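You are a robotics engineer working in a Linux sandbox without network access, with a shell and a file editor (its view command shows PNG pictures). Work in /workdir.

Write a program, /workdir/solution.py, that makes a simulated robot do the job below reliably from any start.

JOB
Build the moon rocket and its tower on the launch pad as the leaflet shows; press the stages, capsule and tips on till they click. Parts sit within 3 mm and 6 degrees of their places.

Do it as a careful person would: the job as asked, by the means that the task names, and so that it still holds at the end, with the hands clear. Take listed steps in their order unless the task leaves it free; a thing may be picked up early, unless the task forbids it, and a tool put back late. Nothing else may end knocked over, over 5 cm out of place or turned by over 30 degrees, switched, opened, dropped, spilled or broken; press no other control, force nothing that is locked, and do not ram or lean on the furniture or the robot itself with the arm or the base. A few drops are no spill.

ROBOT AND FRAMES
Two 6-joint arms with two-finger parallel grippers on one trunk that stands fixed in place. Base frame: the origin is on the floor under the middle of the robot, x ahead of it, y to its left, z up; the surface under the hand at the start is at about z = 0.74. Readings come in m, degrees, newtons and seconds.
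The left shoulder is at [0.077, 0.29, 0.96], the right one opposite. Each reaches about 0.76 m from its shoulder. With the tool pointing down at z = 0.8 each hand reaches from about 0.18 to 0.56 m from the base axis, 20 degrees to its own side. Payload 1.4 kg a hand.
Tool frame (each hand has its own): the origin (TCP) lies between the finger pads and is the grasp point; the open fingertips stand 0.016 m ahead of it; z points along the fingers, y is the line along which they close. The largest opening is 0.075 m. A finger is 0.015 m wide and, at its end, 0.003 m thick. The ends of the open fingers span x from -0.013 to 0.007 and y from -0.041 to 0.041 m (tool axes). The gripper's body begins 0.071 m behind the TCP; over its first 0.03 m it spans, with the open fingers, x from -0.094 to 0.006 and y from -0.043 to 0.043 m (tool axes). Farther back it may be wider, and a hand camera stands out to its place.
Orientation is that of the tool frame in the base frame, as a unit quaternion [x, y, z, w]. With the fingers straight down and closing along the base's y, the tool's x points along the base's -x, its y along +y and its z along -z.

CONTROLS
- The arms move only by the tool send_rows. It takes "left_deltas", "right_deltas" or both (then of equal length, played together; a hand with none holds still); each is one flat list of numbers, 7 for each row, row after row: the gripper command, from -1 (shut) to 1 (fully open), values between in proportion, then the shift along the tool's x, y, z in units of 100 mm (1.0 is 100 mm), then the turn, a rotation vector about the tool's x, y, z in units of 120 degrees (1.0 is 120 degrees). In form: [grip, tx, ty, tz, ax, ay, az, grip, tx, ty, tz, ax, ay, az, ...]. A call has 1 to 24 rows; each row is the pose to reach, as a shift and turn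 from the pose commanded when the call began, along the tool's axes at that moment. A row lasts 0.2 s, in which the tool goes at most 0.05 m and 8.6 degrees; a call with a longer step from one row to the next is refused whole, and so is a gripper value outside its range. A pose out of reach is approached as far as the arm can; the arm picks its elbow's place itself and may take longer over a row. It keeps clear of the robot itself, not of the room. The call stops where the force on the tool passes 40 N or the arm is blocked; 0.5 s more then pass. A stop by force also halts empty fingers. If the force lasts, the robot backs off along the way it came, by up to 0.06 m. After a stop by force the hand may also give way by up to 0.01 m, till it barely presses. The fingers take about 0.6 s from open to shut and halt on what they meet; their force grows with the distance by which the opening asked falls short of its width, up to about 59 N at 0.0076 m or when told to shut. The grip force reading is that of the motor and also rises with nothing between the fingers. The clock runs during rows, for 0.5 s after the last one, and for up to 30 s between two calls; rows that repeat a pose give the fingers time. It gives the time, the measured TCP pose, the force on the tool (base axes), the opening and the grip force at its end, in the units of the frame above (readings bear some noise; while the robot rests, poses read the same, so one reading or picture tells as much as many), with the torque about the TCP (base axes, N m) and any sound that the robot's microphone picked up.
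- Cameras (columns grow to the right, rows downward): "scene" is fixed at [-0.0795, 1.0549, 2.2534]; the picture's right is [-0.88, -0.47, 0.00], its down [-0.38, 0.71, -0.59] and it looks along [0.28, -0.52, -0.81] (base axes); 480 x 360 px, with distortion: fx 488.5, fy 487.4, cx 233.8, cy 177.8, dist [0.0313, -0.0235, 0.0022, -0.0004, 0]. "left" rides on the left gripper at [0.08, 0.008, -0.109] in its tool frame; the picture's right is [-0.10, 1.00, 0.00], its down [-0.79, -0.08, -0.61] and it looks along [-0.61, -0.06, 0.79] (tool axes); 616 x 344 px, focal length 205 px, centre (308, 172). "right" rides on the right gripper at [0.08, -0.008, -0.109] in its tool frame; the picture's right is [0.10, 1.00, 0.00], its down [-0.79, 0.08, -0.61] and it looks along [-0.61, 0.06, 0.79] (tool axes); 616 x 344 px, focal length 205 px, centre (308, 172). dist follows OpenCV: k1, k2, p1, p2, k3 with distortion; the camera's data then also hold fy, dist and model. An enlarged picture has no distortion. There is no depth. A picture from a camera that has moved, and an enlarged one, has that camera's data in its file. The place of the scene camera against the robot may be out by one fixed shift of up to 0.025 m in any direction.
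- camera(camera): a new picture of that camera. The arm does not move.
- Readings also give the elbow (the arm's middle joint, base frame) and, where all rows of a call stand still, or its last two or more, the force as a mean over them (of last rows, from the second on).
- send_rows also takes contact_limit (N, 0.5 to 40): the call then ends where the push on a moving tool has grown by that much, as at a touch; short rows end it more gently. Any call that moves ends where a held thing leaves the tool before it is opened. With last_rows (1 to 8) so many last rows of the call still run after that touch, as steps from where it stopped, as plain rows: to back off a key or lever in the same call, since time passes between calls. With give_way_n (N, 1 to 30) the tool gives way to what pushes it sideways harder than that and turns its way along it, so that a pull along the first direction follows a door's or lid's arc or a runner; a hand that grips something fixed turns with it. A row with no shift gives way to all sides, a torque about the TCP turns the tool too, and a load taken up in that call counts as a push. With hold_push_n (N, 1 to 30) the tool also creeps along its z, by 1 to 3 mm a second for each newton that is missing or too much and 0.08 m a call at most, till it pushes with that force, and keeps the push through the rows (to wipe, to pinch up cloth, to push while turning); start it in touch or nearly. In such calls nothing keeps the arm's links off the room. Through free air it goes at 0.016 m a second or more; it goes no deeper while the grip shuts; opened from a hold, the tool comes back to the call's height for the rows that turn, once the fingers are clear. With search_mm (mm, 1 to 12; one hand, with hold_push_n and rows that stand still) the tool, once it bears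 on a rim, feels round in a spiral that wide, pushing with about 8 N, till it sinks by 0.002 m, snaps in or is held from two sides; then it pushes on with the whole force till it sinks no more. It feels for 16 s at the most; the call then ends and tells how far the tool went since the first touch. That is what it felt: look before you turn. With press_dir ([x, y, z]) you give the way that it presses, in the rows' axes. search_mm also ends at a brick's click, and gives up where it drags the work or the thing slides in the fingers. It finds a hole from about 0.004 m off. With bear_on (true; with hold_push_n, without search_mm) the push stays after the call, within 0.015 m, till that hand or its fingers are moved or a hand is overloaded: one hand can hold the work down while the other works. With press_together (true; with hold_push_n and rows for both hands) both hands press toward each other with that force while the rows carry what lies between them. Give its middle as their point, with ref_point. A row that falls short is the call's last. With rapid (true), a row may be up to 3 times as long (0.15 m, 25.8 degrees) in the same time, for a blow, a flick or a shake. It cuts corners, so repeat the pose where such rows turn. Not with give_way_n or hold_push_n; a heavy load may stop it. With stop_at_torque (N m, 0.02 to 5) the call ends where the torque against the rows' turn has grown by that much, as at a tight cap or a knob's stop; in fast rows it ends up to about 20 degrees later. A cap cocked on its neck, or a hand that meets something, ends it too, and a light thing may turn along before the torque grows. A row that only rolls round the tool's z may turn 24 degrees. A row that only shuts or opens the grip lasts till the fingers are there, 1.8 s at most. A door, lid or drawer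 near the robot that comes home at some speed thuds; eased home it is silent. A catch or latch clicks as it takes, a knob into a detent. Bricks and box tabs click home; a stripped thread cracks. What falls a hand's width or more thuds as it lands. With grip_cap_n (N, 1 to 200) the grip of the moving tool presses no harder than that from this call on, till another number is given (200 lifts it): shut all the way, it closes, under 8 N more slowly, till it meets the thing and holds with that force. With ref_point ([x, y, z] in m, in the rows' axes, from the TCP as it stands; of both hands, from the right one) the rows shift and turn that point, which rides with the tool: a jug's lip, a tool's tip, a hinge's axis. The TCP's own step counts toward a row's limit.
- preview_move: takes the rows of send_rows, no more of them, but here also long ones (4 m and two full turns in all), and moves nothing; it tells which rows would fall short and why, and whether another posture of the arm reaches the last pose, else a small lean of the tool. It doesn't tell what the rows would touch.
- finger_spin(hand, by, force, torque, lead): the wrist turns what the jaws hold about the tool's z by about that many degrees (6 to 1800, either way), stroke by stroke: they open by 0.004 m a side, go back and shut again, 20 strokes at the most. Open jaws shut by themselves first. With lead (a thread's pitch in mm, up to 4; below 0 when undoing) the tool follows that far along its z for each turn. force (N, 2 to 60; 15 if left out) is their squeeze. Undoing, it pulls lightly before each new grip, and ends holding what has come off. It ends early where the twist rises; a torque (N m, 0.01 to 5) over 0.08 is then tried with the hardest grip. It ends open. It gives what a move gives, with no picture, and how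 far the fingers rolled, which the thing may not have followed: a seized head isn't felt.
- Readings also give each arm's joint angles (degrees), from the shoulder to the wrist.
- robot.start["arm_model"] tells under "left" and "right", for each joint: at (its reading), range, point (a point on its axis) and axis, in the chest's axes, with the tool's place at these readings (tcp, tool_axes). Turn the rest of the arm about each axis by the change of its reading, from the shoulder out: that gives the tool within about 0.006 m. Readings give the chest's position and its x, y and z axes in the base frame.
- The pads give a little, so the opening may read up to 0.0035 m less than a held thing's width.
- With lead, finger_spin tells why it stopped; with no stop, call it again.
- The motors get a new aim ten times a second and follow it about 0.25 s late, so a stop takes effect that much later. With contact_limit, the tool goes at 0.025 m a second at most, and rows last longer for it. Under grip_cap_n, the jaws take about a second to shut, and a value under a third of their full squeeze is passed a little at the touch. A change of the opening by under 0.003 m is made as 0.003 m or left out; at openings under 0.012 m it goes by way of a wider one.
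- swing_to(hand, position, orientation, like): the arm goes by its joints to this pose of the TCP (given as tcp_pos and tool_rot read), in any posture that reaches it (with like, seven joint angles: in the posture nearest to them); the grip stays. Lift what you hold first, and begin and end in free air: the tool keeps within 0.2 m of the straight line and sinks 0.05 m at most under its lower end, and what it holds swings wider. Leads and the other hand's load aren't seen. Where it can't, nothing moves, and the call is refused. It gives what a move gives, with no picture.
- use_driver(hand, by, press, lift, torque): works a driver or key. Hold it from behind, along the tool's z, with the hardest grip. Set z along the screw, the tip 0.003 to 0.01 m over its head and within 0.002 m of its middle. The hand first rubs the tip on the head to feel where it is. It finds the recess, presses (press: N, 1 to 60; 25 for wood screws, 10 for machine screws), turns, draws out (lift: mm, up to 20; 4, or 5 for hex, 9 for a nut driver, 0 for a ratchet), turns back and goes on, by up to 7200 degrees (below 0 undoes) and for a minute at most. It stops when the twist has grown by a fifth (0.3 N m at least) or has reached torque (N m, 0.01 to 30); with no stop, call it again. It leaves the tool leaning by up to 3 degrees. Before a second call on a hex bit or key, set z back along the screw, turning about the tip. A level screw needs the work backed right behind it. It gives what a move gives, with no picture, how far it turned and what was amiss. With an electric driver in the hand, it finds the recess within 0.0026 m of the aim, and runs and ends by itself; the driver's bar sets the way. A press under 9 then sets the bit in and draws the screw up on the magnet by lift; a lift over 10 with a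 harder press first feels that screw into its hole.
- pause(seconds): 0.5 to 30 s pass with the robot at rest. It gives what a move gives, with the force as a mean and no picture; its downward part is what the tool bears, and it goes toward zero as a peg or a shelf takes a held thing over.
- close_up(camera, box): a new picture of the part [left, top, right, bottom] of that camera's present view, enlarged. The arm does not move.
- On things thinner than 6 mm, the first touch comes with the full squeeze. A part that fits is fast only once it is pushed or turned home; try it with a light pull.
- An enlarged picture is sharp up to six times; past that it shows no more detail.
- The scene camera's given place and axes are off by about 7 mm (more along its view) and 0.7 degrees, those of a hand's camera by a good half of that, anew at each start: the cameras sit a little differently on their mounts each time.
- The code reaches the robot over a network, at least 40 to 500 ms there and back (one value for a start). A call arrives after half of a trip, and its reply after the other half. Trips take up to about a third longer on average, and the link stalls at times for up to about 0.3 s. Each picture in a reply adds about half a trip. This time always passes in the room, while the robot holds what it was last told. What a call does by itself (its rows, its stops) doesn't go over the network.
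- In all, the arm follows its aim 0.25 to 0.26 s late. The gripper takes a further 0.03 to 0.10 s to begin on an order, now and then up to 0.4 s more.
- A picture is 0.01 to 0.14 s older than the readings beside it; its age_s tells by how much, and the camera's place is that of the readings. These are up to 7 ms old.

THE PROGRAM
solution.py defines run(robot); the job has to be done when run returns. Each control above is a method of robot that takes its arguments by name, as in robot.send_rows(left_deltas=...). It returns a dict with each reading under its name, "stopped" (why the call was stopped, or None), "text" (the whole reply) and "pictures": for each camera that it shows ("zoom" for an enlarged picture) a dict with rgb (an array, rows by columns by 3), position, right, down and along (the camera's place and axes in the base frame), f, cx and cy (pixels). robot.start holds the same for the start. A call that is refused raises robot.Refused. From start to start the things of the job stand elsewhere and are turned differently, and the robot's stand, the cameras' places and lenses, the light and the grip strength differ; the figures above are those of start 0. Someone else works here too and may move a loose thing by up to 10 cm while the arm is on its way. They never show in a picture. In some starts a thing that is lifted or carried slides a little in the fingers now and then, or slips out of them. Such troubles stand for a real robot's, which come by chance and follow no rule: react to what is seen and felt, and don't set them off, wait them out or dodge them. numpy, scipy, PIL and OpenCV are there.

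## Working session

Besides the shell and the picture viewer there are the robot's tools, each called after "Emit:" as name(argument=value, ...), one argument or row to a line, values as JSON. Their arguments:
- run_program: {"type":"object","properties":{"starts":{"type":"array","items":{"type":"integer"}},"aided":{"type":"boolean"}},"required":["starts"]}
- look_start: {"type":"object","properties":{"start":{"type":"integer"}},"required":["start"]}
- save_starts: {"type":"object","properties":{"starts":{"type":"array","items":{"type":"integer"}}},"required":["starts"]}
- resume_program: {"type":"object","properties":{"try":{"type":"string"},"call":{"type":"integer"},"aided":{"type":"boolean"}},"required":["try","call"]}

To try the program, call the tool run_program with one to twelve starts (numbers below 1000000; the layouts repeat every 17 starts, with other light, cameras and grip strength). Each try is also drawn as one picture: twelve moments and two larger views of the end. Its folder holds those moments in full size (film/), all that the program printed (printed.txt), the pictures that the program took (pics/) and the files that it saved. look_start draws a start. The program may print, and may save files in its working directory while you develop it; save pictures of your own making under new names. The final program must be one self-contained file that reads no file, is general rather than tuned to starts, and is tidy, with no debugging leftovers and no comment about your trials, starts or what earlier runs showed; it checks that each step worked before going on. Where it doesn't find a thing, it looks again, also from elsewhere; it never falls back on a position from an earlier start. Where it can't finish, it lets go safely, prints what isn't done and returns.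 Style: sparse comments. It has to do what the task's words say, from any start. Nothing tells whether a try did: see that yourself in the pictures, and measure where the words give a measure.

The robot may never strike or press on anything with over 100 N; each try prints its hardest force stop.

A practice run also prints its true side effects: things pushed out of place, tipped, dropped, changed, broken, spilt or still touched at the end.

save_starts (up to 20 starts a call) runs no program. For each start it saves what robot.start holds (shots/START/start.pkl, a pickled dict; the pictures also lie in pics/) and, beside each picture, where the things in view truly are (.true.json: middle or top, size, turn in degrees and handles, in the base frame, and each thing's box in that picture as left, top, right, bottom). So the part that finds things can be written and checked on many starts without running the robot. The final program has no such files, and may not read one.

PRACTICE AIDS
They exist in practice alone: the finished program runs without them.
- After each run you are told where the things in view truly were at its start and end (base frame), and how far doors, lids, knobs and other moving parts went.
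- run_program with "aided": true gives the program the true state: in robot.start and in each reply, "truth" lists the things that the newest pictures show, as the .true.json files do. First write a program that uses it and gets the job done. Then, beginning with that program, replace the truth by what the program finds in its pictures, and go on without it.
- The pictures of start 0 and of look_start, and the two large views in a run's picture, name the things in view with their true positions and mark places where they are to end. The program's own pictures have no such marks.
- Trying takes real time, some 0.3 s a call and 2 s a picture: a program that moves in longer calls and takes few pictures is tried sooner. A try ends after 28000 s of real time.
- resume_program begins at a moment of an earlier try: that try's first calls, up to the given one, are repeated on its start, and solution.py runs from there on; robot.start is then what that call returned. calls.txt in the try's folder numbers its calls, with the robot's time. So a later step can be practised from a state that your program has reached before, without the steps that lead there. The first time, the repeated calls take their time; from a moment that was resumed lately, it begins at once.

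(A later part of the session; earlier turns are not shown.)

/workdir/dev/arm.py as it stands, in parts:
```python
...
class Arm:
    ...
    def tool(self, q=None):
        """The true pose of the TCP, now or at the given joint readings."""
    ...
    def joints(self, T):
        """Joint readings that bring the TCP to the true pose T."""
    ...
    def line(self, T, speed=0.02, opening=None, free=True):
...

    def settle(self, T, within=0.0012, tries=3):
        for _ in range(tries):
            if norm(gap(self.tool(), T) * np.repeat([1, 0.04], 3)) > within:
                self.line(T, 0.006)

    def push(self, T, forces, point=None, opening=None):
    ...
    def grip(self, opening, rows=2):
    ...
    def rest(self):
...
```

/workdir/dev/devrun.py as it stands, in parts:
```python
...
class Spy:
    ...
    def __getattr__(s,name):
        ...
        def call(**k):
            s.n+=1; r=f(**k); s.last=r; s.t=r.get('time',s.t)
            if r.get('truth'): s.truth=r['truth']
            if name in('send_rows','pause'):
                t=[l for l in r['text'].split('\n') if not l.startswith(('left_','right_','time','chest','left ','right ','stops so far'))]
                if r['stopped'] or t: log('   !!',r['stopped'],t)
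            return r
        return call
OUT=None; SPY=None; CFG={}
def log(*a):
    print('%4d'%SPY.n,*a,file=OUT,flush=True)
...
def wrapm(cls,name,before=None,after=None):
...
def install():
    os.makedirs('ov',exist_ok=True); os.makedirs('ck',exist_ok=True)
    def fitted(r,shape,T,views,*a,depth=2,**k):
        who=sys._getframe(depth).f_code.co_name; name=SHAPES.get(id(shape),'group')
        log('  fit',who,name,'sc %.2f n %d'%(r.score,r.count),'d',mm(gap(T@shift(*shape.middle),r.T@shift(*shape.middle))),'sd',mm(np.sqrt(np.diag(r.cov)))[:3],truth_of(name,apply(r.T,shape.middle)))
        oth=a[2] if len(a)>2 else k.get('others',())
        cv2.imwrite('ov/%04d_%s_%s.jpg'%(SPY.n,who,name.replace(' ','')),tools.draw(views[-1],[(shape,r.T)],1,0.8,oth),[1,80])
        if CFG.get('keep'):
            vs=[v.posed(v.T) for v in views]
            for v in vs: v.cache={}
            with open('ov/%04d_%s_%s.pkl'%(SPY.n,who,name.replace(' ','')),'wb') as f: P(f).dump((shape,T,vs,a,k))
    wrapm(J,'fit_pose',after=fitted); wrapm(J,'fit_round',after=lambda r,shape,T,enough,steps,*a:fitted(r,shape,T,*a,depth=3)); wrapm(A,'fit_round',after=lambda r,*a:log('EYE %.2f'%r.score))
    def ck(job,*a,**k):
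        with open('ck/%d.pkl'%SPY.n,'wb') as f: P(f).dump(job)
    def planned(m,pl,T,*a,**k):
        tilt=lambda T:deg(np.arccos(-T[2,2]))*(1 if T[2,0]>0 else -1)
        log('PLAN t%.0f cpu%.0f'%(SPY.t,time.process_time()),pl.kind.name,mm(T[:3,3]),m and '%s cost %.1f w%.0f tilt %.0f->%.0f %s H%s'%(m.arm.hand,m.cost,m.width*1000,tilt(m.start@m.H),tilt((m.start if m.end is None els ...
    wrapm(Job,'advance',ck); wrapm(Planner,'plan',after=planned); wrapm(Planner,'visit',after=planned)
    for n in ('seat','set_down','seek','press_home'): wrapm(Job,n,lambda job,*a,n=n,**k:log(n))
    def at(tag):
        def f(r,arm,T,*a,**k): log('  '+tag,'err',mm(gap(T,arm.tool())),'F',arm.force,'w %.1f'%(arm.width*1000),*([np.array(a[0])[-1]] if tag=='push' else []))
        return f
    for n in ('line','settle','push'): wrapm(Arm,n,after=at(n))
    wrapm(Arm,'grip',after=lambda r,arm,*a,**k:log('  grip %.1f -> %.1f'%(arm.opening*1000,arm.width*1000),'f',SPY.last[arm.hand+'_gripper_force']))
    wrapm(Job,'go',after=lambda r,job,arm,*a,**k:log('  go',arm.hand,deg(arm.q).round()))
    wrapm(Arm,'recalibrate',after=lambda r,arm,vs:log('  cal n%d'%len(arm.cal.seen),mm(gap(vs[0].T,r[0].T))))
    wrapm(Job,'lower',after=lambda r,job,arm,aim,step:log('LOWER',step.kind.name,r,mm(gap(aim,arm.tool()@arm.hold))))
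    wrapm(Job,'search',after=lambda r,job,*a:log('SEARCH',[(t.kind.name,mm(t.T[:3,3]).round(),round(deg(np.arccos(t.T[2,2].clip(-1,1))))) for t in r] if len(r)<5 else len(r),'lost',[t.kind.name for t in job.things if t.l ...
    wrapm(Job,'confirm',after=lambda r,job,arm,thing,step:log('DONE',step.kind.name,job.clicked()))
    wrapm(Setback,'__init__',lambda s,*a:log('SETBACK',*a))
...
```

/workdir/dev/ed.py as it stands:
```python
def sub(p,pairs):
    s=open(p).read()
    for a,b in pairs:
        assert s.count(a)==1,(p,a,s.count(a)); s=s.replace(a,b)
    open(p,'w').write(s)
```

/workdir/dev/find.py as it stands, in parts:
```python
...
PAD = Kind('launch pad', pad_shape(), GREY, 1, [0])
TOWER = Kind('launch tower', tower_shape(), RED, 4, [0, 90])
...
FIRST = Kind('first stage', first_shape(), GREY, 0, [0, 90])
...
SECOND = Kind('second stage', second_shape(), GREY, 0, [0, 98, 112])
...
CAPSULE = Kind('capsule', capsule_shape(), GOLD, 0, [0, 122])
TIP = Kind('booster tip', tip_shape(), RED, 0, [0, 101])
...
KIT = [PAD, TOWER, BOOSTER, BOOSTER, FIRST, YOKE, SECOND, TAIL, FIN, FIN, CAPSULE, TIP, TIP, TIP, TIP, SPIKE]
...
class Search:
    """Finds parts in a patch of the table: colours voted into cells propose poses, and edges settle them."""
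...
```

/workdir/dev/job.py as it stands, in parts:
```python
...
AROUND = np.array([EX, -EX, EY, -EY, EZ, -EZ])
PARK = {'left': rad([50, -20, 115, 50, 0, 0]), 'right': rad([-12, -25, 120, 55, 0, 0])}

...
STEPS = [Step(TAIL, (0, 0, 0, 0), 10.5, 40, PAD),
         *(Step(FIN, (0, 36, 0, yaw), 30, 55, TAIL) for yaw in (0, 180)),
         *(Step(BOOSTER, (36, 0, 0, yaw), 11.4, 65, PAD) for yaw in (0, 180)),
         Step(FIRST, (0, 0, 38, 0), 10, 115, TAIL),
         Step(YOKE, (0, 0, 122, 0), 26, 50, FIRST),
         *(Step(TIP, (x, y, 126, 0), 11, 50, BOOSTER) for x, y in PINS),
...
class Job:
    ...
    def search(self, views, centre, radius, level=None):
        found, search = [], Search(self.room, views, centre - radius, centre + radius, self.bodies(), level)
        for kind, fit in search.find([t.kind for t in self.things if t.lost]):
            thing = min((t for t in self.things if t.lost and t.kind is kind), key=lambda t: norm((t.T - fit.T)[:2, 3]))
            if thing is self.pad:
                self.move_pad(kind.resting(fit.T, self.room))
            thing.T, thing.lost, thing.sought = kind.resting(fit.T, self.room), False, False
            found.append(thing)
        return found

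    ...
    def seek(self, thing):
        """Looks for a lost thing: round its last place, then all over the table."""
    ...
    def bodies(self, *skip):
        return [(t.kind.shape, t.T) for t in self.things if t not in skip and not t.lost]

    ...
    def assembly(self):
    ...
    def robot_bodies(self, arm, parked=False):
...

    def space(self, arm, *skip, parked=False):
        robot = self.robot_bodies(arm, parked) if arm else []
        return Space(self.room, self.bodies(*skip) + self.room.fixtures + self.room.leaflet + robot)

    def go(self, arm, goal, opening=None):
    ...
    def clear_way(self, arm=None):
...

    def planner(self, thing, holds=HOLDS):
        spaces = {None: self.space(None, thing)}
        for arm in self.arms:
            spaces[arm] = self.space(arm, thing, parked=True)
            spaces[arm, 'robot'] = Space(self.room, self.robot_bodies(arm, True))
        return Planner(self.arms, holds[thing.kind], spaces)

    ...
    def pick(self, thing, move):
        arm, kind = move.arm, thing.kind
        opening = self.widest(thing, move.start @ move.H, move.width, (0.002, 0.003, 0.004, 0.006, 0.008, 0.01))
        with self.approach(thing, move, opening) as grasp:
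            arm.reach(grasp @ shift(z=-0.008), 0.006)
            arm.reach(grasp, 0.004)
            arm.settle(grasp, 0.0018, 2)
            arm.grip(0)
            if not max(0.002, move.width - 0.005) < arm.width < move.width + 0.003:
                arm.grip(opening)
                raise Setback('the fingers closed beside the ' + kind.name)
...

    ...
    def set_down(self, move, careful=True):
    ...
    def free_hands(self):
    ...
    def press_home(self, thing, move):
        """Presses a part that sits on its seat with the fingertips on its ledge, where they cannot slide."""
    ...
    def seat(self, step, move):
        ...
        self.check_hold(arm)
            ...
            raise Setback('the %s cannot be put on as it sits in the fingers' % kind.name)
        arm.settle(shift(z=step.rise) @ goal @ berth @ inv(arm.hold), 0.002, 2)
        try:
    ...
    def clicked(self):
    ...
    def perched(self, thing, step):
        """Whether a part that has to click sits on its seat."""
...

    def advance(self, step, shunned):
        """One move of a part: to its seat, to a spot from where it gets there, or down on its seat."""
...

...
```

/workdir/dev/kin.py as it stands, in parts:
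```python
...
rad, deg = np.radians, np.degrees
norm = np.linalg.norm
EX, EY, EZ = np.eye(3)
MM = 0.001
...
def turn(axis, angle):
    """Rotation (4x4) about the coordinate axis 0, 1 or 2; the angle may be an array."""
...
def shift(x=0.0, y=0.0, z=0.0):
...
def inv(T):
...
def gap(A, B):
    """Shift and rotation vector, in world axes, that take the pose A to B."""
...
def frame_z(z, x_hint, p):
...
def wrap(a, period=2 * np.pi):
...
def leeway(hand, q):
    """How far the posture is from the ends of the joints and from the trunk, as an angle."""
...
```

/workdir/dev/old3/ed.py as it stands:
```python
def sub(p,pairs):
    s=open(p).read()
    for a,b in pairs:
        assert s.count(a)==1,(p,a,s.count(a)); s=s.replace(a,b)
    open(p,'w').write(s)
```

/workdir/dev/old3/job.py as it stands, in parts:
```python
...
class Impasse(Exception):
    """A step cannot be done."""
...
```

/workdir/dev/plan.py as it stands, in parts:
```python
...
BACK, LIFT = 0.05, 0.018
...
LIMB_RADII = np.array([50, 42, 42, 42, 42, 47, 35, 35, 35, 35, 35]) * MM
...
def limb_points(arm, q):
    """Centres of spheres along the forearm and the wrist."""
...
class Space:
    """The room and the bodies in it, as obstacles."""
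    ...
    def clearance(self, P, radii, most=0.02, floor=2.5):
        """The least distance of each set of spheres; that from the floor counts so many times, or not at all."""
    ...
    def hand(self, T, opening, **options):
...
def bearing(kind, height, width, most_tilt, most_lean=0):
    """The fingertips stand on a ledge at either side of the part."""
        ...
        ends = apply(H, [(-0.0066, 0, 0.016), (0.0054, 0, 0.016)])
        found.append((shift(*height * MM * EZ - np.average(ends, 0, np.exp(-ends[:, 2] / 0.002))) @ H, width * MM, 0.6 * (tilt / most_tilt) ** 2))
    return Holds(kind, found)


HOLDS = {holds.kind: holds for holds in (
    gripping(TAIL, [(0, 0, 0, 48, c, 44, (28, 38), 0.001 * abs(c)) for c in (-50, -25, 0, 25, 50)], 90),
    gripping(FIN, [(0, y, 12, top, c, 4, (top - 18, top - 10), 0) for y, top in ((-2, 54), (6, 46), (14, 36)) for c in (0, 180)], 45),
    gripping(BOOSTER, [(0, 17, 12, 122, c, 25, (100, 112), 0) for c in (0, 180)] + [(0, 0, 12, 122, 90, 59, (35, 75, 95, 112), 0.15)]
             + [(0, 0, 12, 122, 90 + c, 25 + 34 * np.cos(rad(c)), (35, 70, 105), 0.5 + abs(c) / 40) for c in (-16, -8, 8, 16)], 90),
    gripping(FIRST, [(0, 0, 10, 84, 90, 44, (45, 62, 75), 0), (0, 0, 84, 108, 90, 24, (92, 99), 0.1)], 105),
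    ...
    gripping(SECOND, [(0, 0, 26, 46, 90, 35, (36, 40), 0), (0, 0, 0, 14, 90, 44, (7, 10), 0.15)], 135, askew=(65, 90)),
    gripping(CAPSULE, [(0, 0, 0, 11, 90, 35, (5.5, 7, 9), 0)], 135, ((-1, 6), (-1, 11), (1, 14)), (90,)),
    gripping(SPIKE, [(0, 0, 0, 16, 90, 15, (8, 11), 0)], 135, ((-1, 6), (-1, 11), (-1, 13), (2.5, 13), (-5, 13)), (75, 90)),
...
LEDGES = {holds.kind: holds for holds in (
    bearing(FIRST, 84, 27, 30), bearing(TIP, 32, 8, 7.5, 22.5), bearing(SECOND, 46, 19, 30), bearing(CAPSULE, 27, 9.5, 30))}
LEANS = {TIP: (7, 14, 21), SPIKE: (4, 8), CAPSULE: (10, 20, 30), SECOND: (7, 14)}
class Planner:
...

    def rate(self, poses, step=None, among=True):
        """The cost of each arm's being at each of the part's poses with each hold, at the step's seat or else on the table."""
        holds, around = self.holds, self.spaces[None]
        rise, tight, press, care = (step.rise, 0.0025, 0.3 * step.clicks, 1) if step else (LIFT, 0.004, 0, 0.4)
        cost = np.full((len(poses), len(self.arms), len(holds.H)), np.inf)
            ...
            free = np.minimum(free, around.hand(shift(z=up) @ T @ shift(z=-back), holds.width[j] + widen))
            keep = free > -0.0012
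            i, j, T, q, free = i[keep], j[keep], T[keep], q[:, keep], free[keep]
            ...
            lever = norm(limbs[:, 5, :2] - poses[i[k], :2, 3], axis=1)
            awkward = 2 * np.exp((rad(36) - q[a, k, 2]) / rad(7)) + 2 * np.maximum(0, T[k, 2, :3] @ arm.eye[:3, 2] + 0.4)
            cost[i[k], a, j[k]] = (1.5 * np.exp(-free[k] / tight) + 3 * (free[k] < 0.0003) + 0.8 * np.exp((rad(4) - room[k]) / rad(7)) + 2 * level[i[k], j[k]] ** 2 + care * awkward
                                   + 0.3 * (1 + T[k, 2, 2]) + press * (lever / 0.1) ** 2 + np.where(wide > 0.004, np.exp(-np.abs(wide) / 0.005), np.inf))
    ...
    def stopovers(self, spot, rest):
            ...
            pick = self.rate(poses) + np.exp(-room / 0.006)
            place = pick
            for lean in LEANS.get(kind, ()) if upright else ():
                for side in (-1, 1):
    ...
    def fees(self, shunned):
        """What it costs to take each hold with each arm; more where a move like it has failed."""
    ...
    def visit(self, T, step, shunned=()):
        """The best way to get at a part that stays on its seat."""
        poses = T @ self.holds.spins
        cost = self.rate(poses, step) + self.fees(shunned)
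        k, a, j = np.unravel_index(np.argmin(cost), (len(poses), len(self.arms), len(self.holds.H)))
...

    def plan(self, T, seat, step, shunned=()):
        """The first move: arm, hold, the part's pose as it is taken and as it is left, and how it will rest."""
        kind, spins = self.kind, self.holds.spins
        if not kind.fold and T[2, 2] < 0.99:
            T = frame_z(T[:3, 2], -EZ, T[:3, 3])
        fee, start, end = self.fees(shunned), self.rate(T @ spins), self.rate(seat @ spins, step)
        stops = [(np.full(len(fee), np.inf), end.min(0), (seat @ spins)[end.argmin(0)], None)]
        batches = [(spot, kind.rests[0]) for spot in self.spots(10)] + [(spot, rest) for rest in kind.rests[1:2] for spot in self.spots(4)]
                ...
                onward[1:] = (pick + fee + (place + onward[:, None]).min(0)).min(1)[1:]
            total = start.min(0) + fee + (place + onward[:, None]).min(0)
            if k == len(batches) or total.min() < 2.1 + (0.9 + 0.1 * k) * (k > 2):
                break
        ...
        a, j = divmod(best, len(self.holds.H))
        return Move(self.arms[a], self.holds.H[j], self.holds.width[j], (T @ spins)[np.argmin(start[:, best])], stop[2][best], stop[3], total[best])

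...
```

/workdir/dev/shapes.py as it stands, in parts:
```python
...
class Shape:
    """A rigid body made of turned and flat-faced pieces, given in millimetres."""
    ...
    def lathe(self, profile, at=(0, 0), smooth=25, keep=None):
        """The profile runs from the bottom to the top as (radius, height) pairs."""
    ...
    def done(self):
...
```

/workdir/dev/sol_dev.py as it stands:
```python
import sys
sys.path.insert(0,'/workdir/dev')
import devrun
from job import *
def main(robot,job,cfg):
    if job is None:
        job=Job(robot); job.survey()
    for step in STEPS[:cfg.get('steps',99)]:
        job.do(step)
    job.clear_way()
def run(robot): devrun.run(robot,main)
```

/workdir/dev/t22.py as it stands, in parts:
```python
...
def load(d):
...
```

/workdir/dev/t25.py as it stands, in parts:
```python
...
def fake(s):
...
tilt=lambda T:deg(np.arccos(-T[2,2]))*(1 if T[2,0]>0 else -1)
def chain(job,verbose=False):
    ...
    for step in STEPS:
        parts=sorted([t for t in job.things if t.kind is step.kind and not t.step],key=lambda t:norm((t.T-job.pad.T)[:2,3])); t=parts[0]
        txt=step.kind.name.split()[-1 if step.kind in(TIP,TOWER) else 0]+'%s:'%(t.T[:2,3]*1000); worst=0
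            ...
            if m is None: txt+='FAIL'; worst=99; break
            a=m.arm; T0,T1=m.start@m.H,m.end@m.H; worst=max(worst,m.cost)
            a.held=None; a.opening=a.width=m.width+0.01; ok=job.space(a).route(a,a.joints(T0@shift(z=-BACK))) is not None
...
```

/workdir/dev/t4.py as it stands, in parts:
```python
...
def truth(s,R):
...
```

```bash
cd /workdir/dev; mkdir -p old4; cp kin.py vis.py shapes.py parts.py room.py find.py arm.py plan.py job.py old4/; cat > /tmp/e1.py <<'E'
from ed import sub
sub('plan.py',[
("width * MM, 0.6 * (tilt / most_tilt) ** 2))","width * MM, 0.6 * (tilt / min(most_tilt, 30)) ** 2))"),
("bearing(FIRST, 84, 27, 30), bearing(TIP, 32, 8, 7.5, 22.5), bearing(SECOND, 46, 19, 30), bearing(CAPSULE, 27, 9.5, 30))}",
 "bearing(FIRST, 84, 27, 45), bearing(TIP, 32, 8, 7.5, 22.5), bearing(SECOND, 46, 19, 45), bearing(CAPSULE, 27, 9.5, 45))}"),
("[(0, 0, 0, 11, 90, 35, (5.5, 7, 9), 0)], 135,","[(0, 0, 0, 11, 90, 35, (5.5, 7, 9), 0), (0, 0, 27, 34, 90, 7, (31.5, 33), 2)], 135,"),
("def rate(self, poses, step=None, among=True):","def rate(self, poses, step=None, among=True, rise=None):"),
("rise, tight, press, care = (step.rise, 0.0025, 0.3 * step.clicks, 1) if step else (LIFT, 0.004, 0, 0.4)",
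 "rise, tight, press, care = (rise or step.rise, 0.0025, 0.3 * step.clicks, 1) if step else (LIFT, 0.004, 0, 0.4)"),
("awkward = 2 * np.exp((rad(36) - q[a, k, 2]) / rad(7)) + 2 * np.maximum(0, T[k, 2, :3] @ arm.eye[:3, 2] + 0.4)",
 "awkward = (1.2 + 0.8 * care) * np.exp((rad(36) - q[a, k, 2]) / rad(7)) + 2 * care * np.maximum(0, T[k, 2, :3] @ arm.eye[:3, 2] + 0.4)"),
("** 2 + care * awkward","** 2 + awkward"),
("cost = self.rate(poses, step) + self.fees(shunned)","cost = self.rate(poses, step, rise=0.004) + self.fees(shunned)"),
('''    def plan(self, T, seat, step, shunned=()):
        """The first move: arm, hold, the part's pose as it is taken and as it is left, and how it will rest."""
        kind, spins = self.kind, self.holds.spins
        if not kind.fold and T[2, 2] < 0.99:
            T = frame_z(T[:3, 2], -EZ, T[:3, 3])
        fee, start, end = self.fees(shunned), self.rate(T @ spins), self.rate(seat @ spins, step)
''','''    def turned(self, T):
        """All the poses in which the part looks the same."""
        lying = not self.kind.fold and abs(T[2, 2]) < 0.99
        return (frame_z(T[:3, 2], -EZ, T[:3, 3]) if lying else T) @ self.holds.spins

    def access(self, T, step=None):
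        """What the best hold on the part costs where it is."""
        return (self.rate(self.turned(T), step) + self.fees(())).min()

    def plan(self, T, seat, step, shunned=(), taker=None):
        """The first move: arm, hold, the part's pose as it is taken and as it is left, and how it will rest.

        With a taker, the planner for things as they stand now, the part is only put by for a later step."""
        kind, spins = self.kind, self.holds.spins
        fee, start, end = self.fees(shunned), (taker or self).rate(self.turned(T)), self.rate(seat @ spins, step)
'''),
('''            total = start.min(0) + fee + (place + onward[:, None]).min(0)
''','''            onward[0] = np.inf if taker else 0
            total = start.min(0) + fee + (place + onward[:, None]).min(0)
'''),
("(T @ spins)[np.argmin(start[:, best])]","self.turned(T)[np.argmin(start[:, best])]"),
])
sub('arm.py',[
('''        for _ in range(tries):
            if norm(gap(self.tool(), T) * np.repeat([1, 0.04], 3)) > within:
                self.line(T, 0.006)
''','''        """Each short move ends a little off anew, the more so as the arm is stretched."""
        for k in range(tries):
            if norm(gap(self.tool(), T) * np.repeat([1, 0.04], 3)) > within * 1.3 ** k * np.interp(self.q[2], rad([36, 45, 65]), (3.5, 1.6, 1)):
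                self.line(T, 0.006)
'''),
("def settle(self, T, within=0.0012, tries=3):","def settle(self, T, within, tries=3):"),
])
sub('job.py',[
("arm.settle(grasp, 0.0018, 2)\n            arm.grip(0)","arm.settle(grasp, 0.0018)\n            # A thin peg would meet the full squeeze before the cap takes hold.\n            arm.grip(move.width - 0.0015 if 0.005 < move.width < 0.01 else 0)"),
("@ inv(arm.hold), 0.002, 2)","@ inv(arm.hold), 0.002)"),
('''    def space(self, arm, *skip, parked=False):
        robot = self.robot_bodies(arm, parked) if arm else []
        return Space(self.room, self.bodies(*skip) + self.room.fixtures + self.room.leaflet + robot)
''','''    def space(self, arm, *skip, parked=False, ghosts=()):
        robot = self.robot_bodies(arm, parked) if arm else []
        return Space(self.room, [*self.bodies(*skip), *self.room.fixtures, *self.room.leaflet, *robot, *ghosts])
'''),
('''    def planner(self, thing, holds=HOLDS):
        spaces = {None: self.space(None, thing)}
        for arm in self.arms:
            spaces[arm] = self.space(arm, thing, parked=True)
''','''    def planner(self, thing, holds=HOLDS, skip=(), ghosts=()):
        spaces = {None: self.space(None, thing, *skip, ghosts=ghosts)}
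        for arm in self.arms:
            spaces[arm] = self.space(arm, thing, *skip, parked=True, ghosts=ghosts)
'''),
])
E
python3 /tmp/e1.py; grep -n "step.host\|host" job.py | head
```

```text
15:    def __init__(self, kind, seat, entry, rise, host):
16:        self.kind, self.host, self.clicks = kind, host, kind in LEDGES
181:    def sight_host(self, arm, step, goal):
184:        host = min((t for t in self.assembly() if t.kind is step.host), key=lambda t: norm((t.T - goal)[:2, 3]))
185:        nominal = self.pad.T @ (host.step.seat if host.step else np.eye(4))
190:        spread = (0.0012, 0.0012, 0.0004, 0.005, 0.005, 0.03 if host.step else 0.005)
191:        fit = fit_pose(host.kind.shape, host.T, views, spread, 0.003, self.screens(thing, host) + held)
192:        return alike(host.kind, fit.T, nominal) @ inv(nominal) @ goal
371:                aim = self.sight_host(arm, step, goal)Traceback (most recent call last):
  File "/tmp/e1.py", line 1, in <module>
    from ed import sub
ModuleNotFoundError: No module named 'ed'
```

```bash
cd /workdir/dev; export PYTHONPATH=/workdir/dev; python3 /tmp/e1.py; cat > /tmp/e2.py <<'E'
from ed import sub
s=open('job.py').read()
i=s.index('    def advance(self, step, shunned):')
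s=s[:i]+'''    def loose(self, kinds=KIT[1:]):
        return [t for t in self.things if t.kind in kinds and not t.step and not t.lost]

    def put_by(self, thing, shunned, *ghosts):
        """A move to a spot from where the part gets to its seat when its turn comes."""
        step = [s for s in STEPS if s.kind is thing.kind][-1]
        planner = self.planner(thing, ghosts=[*self.built_by(step), *ghosts])
        return planner.plan(thing.T, self.pad.T @ step.seat, step, shunned, self.planner(thing))

    def built_by(self, step):
        return [(s.kind.shape, self.pad.T @ s.seat) for s in STEPS[:STEPS.index(step)] if not any(t.step is s for t in self.things)]

    def fetch_early(self, shunned):
        """Moves for parts that the rocket would come to stand in the way of."""
        for thing in self.loose():
            step = [s for s in STEPS if s.kind is thing.kind][-1]
            gone = self.loose([s.kind for s in STEPS[:STEPS.index(step)]])
            later = self.planner(thing, skip=gone, ghosts=self.built_by(step)).access(thing.T)
            if later > 3.5 and later > self.planner(thing).access(thing.T) + 1.5:
                yield thing, self.put_by(thing, shunned)

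    def make_room(self, thing, step, shunned):
        """Moves for neighbours that stand in the way of the part or of its seat."""
        for T, seated in ((thing.T, None), (self.pad.T @ step.seat, step)):
            cost = self.planner(thing).access(T, seated)
            for other in self.loose() if cost > 4.5 else ():
                if other is not thing and norm((other.T - T)[:2, 3]) < 0.16:
                    if max(self.planner(thing, skip=[other]).access(T, seated), self.planner(other).access(other.T)) < cost - 2:
                        yield other, self.put_by(other, shunned, (ELBOW_ROOM, shift(*T[:2, 3], MAT_Z)))

    def options(self, step, shunned):
        """Parts and moves that bring the step on, the most fitting first; a move is None where there is no way."""
        parts = self.loose([step.kind])
        for thing in parts:
            if self.perched(thing, step) and sum(m.end is None for m in shunned[-4:]) < 4:
                yield thing, self.planner(thing, LEDGES).visit(thing.T, step, shunned)
        if step is STEPS[0] and len(shunned) < 3:
            yield from self.fetch_early(shunned)
        for thing in sorted(parts, key=lambda t: (t is not self.last, self.planner(t).access(t.T) > 4.5, norm((t.T - self.pad.T)[:2, 3]))):
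            yield from self.make_room(thing, step, shunned)
            yield thing, self.planner(thing).plan(thing.T, self.pad.T @ step.seat, step, shunned)

    def advance(self, step, shunned):
        """One move of a part: to its seat, to a spot on the way or aside, or down on its seat."""
        self.free_hands()
        for thing in self.things:
            if thing.lost and (not thing.sought or thing is self.pad or thing.kind is step.kind and not self.loose([step.kind])):
                self.seek(thing)
        if self.pad.lost or not self.loose([step.kind]):
            raise Impasse('the %s is nowhere to be seen' % (PAD if self.pad.lost else step.kind).name)
        for thing in self.loose([step.kind]):
            if self.perched(thing, step) and self.clicked():
                thing.T, thing.step = self.pad.T @ step.seat, step
                return
        thing, move = next((option for option in self.options(step, shunned) if option[1]), (None, None))
        if move is None:
            raise Impasse('the %s cannot be brought to its seat' % step.kind.name)
        self.last = thing
        shunned.append(move)
        self.clear_way(move.arm)
        if move.end is None:
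            return self.press_home(thing, move)
        self.pick(thing, move)
        self.seat(step, move) if move.rest is None else self.set_down(move)
        shunned.pop()

    def do(self, step):
        self.step, shunned, tries = step, [], 0
        for arm in self.arms:
            arm.clicked = False
        while not any(t.step is step for t in self.things):
            tries += 1
            if tries > 16:
                raise Impasse('the %s would not go on' % step.kind.name)
            try:
                self.advance(step, shunned)
            except Setback as why:
                print('%s; trying again' % why)
'''
open('job.py','w').write(s)
sub('job.py',[
("PARK = {","ELBOW_ROOM = Shape().lathe([(100, 0), (100, 13)]).done()\nPARK = {"),
("        return [(t.kind.shape, t.T) for t in self.things if t not in skip and not t.lost]","        return [(t.kind.shape, t.T) for t in self.things if t not in skip and not t.lost]"),
("        found, search = [], Search(self.room, views, centre - radius, centre + radius, self.bodies(), level)",
 "        known = self.bodies(*self.assembly()) if self.pad.lost else self.bodies()\n        found, search = [], Search(self.room, views, centre - radius, centre + radius, known, level)"),
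])
sub('plan.py',[
("            place = pick\n","            place = pick + upright * 10 * np.exp(-15 * (kind.shape.high - kind.shape.middle)[:2].min() / kind.shape.middle[2])\n"),
])
sub('devrun.py',[
("            if r.get('truth'): s.truth=r['truth']\n","            if r.get('truth'): s.truth=r['truth']; watch(r['truth'])\n"),
("OUT=None; SPY=None; CFG={}\n",'''OUT=None; SPY=None; CFG={}; SEEN={}; TOLD={}
def watch(truth):
    th=truth if isinstance(truth,list) else truth.get('things',[])
    for t in th:
        if 'centre' in t: SEEN[t['name']]=t
    pad=[t for n,t in SEEN.items() if 'pad' in n]
    for t in th if pad else ():
        if 'centre' not in t: continue
        p=pad[0]; n=t['name']
        if t is p: v=np.r_[np.array(t['centre'])*1000,t['yaw'],t['tilt']]
        else: v=np.r_[turn(2,rad(-p['yaw']))[:3,:3]@(np.array(t['centre'])-p['centre'])*1000,wrap(t['yaw']-p['yaw'],360),t['tilt']]
        flat=any(k in n for k in('fin','tail','pad','tower','yoke','pair'))
        if (t is p or np.abs(v[:2]).max()<100 and v[2]<300) and (n not in TOLD or (np.abs(v-TOLD[n])*(1,1,1,0.7*flat,0.7)).max()>1.9):
            TOLD[n]=v; log('   true',n,v)
'''),
("    wrapm(Job,'advance',ck);","    wrapm(Job,'put_by',lambda job,thing,*a:log('PUTBY',thing.kind.name,len(a)))\n    wrapm(Job,'advance',ck);"),
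])
E
python3 /tmp/e2.py; cat > t25.py.new <<'E'
E
rm t25.py.new; python3 - <<'E'
import re
s=open('/workdir/dev/t25.py').read()
a=s.index("        parts=sorted("); b=s.index("            a=m.arm;")
s=s[:a]+'''        txt=step.kind.name.split()[-1 if step.kind in(TIP,TOWER) else 0]+':'; worst=0
        for hop in range(9):
            t,m=next((o for o in job.options(step,[]) if o[1]),(None,None))
            if m is None: txt+='FAIL'; worst=99; t=job.loose([step.kind])[0]; break
            if t is not job.last: txt+=' %s%s'%('' if t.kind is step.kind else '<'+t.kind.name+'>',t.T[:2,3]*1000); worst+=10*(t.kind is not step.kind)
            job.last=t
'''+s[b:]
open('/workdir/dev/t25.py','w').write(s)
E
python3 -c "
import json;t=json.load(open('/workdir/shots/0/pics/000_scene.true.json')) if 0 else None
import glob;print(glob.glob('/workdir/shots/0/**',recursive=True)[:12])"; (python3 t25.py 0 6 12 13 > /tmp/a.txt 2>&1 &  python3 t25.py 16 8 1 > /tmp/b.txt 2>&1; wait); cat /tmp/a.txt /tmp/b.txt
```

```text
['/workdir/shots/0/', '/workdir/shots/0/start.pkl', '/workdir/shots/0/pics', '/workdir/shots/0/pics/000_scene.png', '/workdir/shots/0/pics/000_left.json', '/workdir/shots/0/pics/000_left.png', '/workdir/shots/0/pics/000_scene.json', '/workdir/shots/0/pics/000_scene.true.json', '/workdir/shots/0/pics/000_right.true.json', '/workdir/shots/0/pics/000_right.png', '/workdir/shots/0/pics/000_left.true.json', '/workdir/shots/0/pics/000_right.json']
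Traceback (most recent call last):
  File "/workdir/dev/t25.py", line 3, in <module>
    from job import *
  File "/workdir/dev/job.py", line 1, in <module>
    from plan import *
  File "/workdir/dev/plan.py", line 1, in <module>
    from find import *
  File "/workdir/dev/find.py", line 1, in <module>
    from room import *
  File "/workdir/dev/room.py", line 1, in <module>
    from parts import *
  File "/workdir/dev/parts.py", line 1, in <module>
    from shapes import *
  File "/workdir/dev/shapes.py", line 1, in <module>
    from vis import *
  File "/workdir/dev/vis.py", line 2, in <module>
    import cv2
ModuleNotFoundError: No module named 'cv2'
Traceback (most recent call last):
  File "/workdir/dev/t25.py", line 3, in <module>
    from job import *
  File "/workdir/dev/job.py", line 1, in <module>
    from plan import *
  File "/workdir/dev/plan.py", line 1, in <module>
    from find import *
  File "/workdir/dev/find.py", line 1, in <module>
    from room import *
  File "/workdir/dev/room.py", line 1, in <module>
    from parts import *
  File "/workdir/dev/parts.py", line 1, in <module>
    from shapes import *
  File "/workdir/dev/shapes.py", line 1, in <module>
    from vis import *
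  File "/workdir/dev/vis.py", line 2, in <module>
    import cv2
ModuleNotFoundError: No module named 'cv2'
```

```bash
cd /workdir/dev; echo $PYTHONPATH; (python3 t25.py 0 6 12 13 > /tmp/a.txt 2>&1 &  python3 t25.py 16 8 1 > /tmp/b.txt 2>&1; wait); cat /tmp/a.txt /tmp/b.txt; python3 -c "
import json;t=json.load(open('/workdir/shots/0/pics/000_scene.true.json'));t=t if isinstance(t,list) else t['things'];print([x['name'] for x in t]);print(t[3])"
```

```text
0 | pad | [573. 174.] | mat | [ 350. -290.] | tip:FAIL Vl1.8(-22,e65) | 47s
6 | pad | [473. 132.] | mat | [ 250. -250.] | tip:FAIL Vl1.4(-14,e74) | 54s
12 | pad | [490. 190.] | mat | [ 350. -200.] | tail: <capsule>[637. 110.] L5.8(-37,-37|e63,87)u [338. 143.] L1.3(21,14|e121,82) | first: [583. 512.] L5.5(-33,-33|e51,69)l R3.3(-30,59|e108,96)u L1.9(-29,-29|e47,102) Vl1.3(-15,e75) | tip: [642. -38.] R7.4(-33,-24|e48,90)l L3.6(-48,52|e84,99) Vl1.3(-7,e89) | tip: [ 612. -152.] R6.4(-34,-34|e65,104)l L4.8(-41,38|e117,87)u L2.1(-22,-22|e105,74) Vl1.4(-14,e76) | 55s
13 | pad | [465. 194.] | mat | [ 400. -260.] | tip: [ 400. -181.] R6.0(-24,3|e126,66)l R4.4(40,-46|e101,90)u L2.0(-15,-15|e78,70) Vl1.4(8,e73) | tip: [ 714. -164.] R7.8(-46,-16|e54,69)l L3.6(-48,53|e86,104) Vl1.3(-8,e95) | capsule: [697.  24.] L7.1(-52,-52|e40,97) Vl1.5(-23,e80) | spike: [ 698. -113.] R6.4(-45,-30|e52,90)l L3.0(-45,45|e92,91) | 48s
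16 | pad | [545.  84.] | mat | [ 350. -350.] | tip: [ 421. -186.] R6.4(-3,-4|e100,106)l R5.2(40,-60|e85,76) Vl1.9(-22,e52) | 60s
8 | pad | [482.  76.] | mat | [ 300. -350.] | 49s
1 | pad | [420. 150.] | mat | [ 250. -250.] | tip: [544. 130.] L6.9(-5,-5|e55,68)l L3.9(-41,59|e114,108) Vl1.2(-7,e102) | tip: [518.  19.] L6.7(18,10|e41,94)l L4.2(-25,75|e94,125) Vl1.2(-7,e93) | 57s
['launch pad', 'tail unit', 'tail fin', 'short booster pair', 'tail fin', 'short booster pair', 'booster yoke', 'launch tower', 'first stage', 'red booster tip', 'red booster tip', 'red booster tip', 'red booster tip', 'second stage', 'crew capsule', 'nose spike']
{'name': 'short booster pair', 'centre': [0.386, 0.156, 0.816], 'size': [0.025, 0.059, 0.137], 'yaw': -35.0, 'tilt': 0, 'foot_top_z': [0.748, 0.885], 'box': [240, 164, 255, 193]}
```

```bash
cd /workdir/dev; cat > t30.py <<'E'
from t25 import *
np.set_printoptions(precision=1)
for s in (0,6):
    job=fake(s)
    for t in job.loose([TIP]):
        c=job.planner(t).access(t.T)
        print(s,t.T[:3,3]*1000,t.T[:3,2],'%.1f'%c)
        if c>4:
            for o in job.loose():
                if o is not t and norm((o.T-t.T)[:2,3])<0.2: print('    ',o.kind.name,o.T[:3,3]*1000,'%.1f %.1f'%(job.planner(t,skip=[o]).access(t.T),job.planner(o).access(o.T)))
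            print('   all gone %.1f'%job.planner(t,skip=job.loose()).access(t.T))
    chain(job)
    for t in job.loose([TIP]): print('left',t.T[:3,3]*1000)
E
python3 t30.py; python3 t26.py 0 6
```

```text
0 [ 332.9 -294.4  754.8] [ 0.1 -1.  -0.2] 1.3
0 [ 456.5 -298.4  762.4] [-0.3  0.9 -0.2] 1.2
0 [ 654.3 -122.8  762.8] [-0.8 -0.6 -0.2] 2.0
0 [645.3  -8.1 762.4] [ 1.   0.2 -0.2] inf
     launch tower [610.1 -65.  748. ] inf 1.4
     second stage [ 653.  -173.9  771.5] inf 2.0
     capsule [ 519.2 -130.   748. ] inf 1.8
     booster tip [ 654.3 -122.8  762.8] inf 2.0
     spike [528.2 -28.  755.5] inf 1.7
   all gone inf
6 [380.4 -11.6 762.8] [-0.9 -0.3 -0.2] 1.2
6 [ 347.4 -228.6  762.8] [-0.1  1.  -0.2] 1.3
6 [214.3 -89.7 754.8] [ 1.   0.1 -0.2] inf
     yoke [278.2  41.1 748.1] inf 1.4
     second stage [ 302.9 -100.6  771.7] inf 1.1
     capsule [240.7 -58.2 745.2] inf 2.6
     booster tip [380.4 -11.6 762.8] inf 1.2
     booster tip [ 347.4 -228.6  762.8] inf 1.3
   all gone 1.6
6 [504.9 -92.2 762.8] [ 0.7 -0.7 -0.2] 1.3
```

View /workdir/pics/a.png

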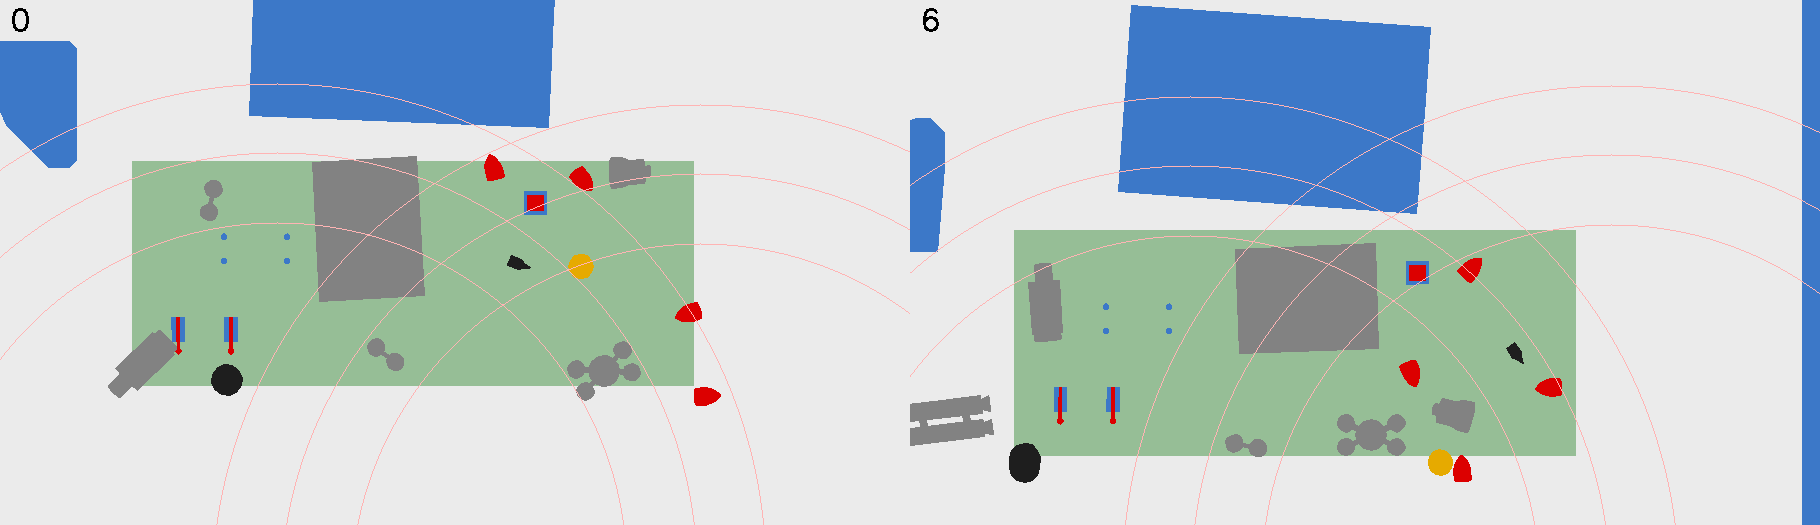

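```bash
cd /workdir/dev; cat > /tmp/e3.py <<'E'
from ed import sub
sub('job.py',[
('''            for other in self.loose() if cost > 4.5 else ():
                if other is not thing and norm((other.T - T)[:2, 3]) < 0.16:
                    if max(self.planner(thing, skip=[other]).access(T, seated), self.planner(other).access(other.T)) < cost - 2:
                        yield other, self.put_by(other, shunned, (ELBOW_ROOM, shift(*T[:2, 3], MAT_Z)))
''','''            near = sorted((t for t in self.loose() if t is not thing), key=lambda t: norm((t.T - T)[:2, 3]))
            for k, other in enumerate(near[:4] if cost > 4.5 else ()):
                if max(self.planner(thing, skip=near[:k + 1]).access(T, seated), self.planner(other).access(other.T)) < cost - 2:
                    yield other, self.put_by(other, shunned, (ELBOW_ROOM, shift(*T[:2, 3], MAT_Z)))
''')])
E
cp /tmp/e3.py e_.py; python3 e_.py; python3 t25.py 6; grep -E 'PLAN.*tip' ../runs/026_start34/trace.txt | cut -c1-150; cat > t31.py <<'E'
from t25 import *
np.set_printoptions(precision=1)
job=fake(0); t=[t for t in job.loose([TIP]) if abs(t.T[1,3]+.008)<.01][0]
pl=job.planner(t); poses=pl.turned(t.T); H=pl.holds.H
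T=(poses[:,None]@H).reshape(-1,4,4); W=np.tile(pl.holds.width,len(poses))
ok=(T[:,2,2]<-.25)&(abs(T[:,2,1])<.55); T=T[ok]; W=W[ok]
free=np.min([pl.spaces[None].hand(shift(z=up)@T@shift(z=-back),W+wid) for up,back,wid in ((0, 0, 0.004), (0, 0, 0), (0, 0.015, 0.004), (0, 0.04, 0.004), (LIFT, 0, 0))],0)
for a in job.arms:
    q=a.joints(T); room=leeway(a.hand,np.array([q,a.joints(T@shift(z=-BACK)),a.joints(shift(z=LIFT)@T)])).min(0)
    k=np.nonzero(room>0)[0]; k=k[np.argsort(-free[k])][:6]
    for i in k: print(a.hand,'free %.1f room %.0f'%(free[i]*1000,deg(room[i])),deg(q[i]),'tilt %.0f w%.0f'%(tilt(T[i]),W[i]*1000),'limb %.0f'%(1000*pl.spaces[a].clearance(limb_points(a,q[i:i+1]),LIMB_RADII,floor=1)[0]))
print(job.room.leaflet[0][1][:3,3], job.pad.T[:3,3])
E
python3 t31.py
```

```text
6 | pad | [473. 132.] | mat | [ 250. -250.] | tip: <second stage>[ 303. -101.] L3.3(-45,45|e114,126)u <capsule>[241. -58.] L6.0(-41,-42|e119,96)u [214. -90.] R5.4(33,-46|e102,107)u L2.2(-22,-22|e89,75) Vl1.4(-14,e74) | 59s
 316 PLAN t540 cpu32 booster tip [645.2  -8.  762.5] left cost 11.4 w25 tilt -38->-27 rest [394.9 -41.4 762.8] 101 H[-9.7  0.  -1.7]
 339 PLAN t590 cpu35 booster tip [396.4 -43.7 762.8] left cost 3.9 w25 tilt -49->53 seat H[ 9.7  0.  19.7]
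 378 PLAN t664 cpu36 booster tip [537.8 154.5 893.9] left cost 1.5 w14 tilt -22->-22 visit H[-5.1  0.  45.3]
 397 PLAN t700 cpu36 booster tip [537.4 155.1 893.5] left cost 2.7 w14 tilt -22->-22 visit H[-5.1  0.  45.3]
 412 PLAN t724 cpu42 booster tip [ 654.3 -122.6  762.8] right cost 5.3 w25 tilt -41->39 rest [ 380. -130.  748.] 0 H[10.8  0.  16.4]
 436 PLAN t775 cpu44 booster tip [ 380.1 -130.3  748. ] left cost 2.2 w25 tilt -23->-23 seat H[-5.9  0.  22.6]
 474 PLAN t846 cpu50 booster tip [ 456.5 -298.4  762.6] right cost 4.8 w25 tilt -48->38 rest [ 380. -130.  748.] 0 H[ 8.1  0.  18.5]
 499 PLAN t901 cpu51 booster tip [ 379.2 -130.1  748. ] left cost 2.4 w25 tilt -30->-31 seat H[-7.4  0.  21.8]
 535 PLAN t966 cpu57 booster tip [ 333.1 -294.3  754.8] right cost 5.1 w25 tilt 33->-47 rest [450.  10. 748.] 0 H[-12.4   0.   13.1]
 559 PLAN t1021 cpu59 booster tip [449.3  10.1 748. ] left cost 2.5 w25 tilt -30->-30 seat H[-7.4  0.  21.8]
left free 5.4 room 1 [-28.6  81.7  22.9  39.3 -16.2 -49.1] tilt -36 w25 limb 20
left free -1.5 room 30 [-24.4  72.8  46.1  13.7   7.5  -4.4] tilt -45 w34 limb 20
left free -1.6 room 29 [-23.9  71.7  46.3  21.6  -0.4 -54.7] tilt -38 w25 limb 20
left free -2.6 room 28 [-23.8  72.4  45.   22.2  -0.3 -54.6] tilt -38 w25 limb 20
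left free -2.6 room 42 [-25.9  66.7  58.7   9.8  -7.7 -56.1] tilt -43 w25 limb 20
left free -3.5 room 27 [-23.7  73.1  43.8  22.8  -0.3 -54.5] tilt -38 w25 limb 20
right free -123.4 room 25 [ 16.7  85.5  40.9  -1.4 -59.1 -67.6] tilt -73 w34 limb 6
right free -124.8 room 24 [ 16.8  85.9  40.2  -1.2 -58.9 -67.4] tilt -73 w34 limb 5
[0.7 0.1 0.7] [0.6 0.2 0.8]
```

```bash
cd /workdir/dev; python3 - <<'E'
from ed import sub
sub('plan.py',[("keep = free > -0.0012","keep = free > -0.003"),
("+ 3 * (free[k] < 0.0003) +","+ 3 * (free[k] < 0.0003) + 3 * (free[k] < -0.0012) +")])
E
python3 t25.py 0 & python3 t25.py 9; wait; cd ..; cp dev/sol_dev.py solution.py; echo '{}' > dev/cfg.json
```

```text
0 | pad | [573. 174.] | mat | [ 350. -290.] | tip: [645.  -8.] L15.3(-37,-26|e46,86)l R4.8(-48,38|e105,96)u L2.5(-29,-30|e78,63) Vl1.8(-22,e65) | 59s
9 | pad | [508. 178.] | mat | [ 300. -230.] | tip: [417. -52.] L6.1(-18,-19|e67,96)l R4.7(-48,38|e113,105)u L2.2(-22,-22|e92,65) Vl1.5(-14,e69) | capsule: [611. -68.] R5.7(-29,-29|e48,88)u L2.8(-22,-22|e91,69) Vl1.8(-22,e62) | 69s
```

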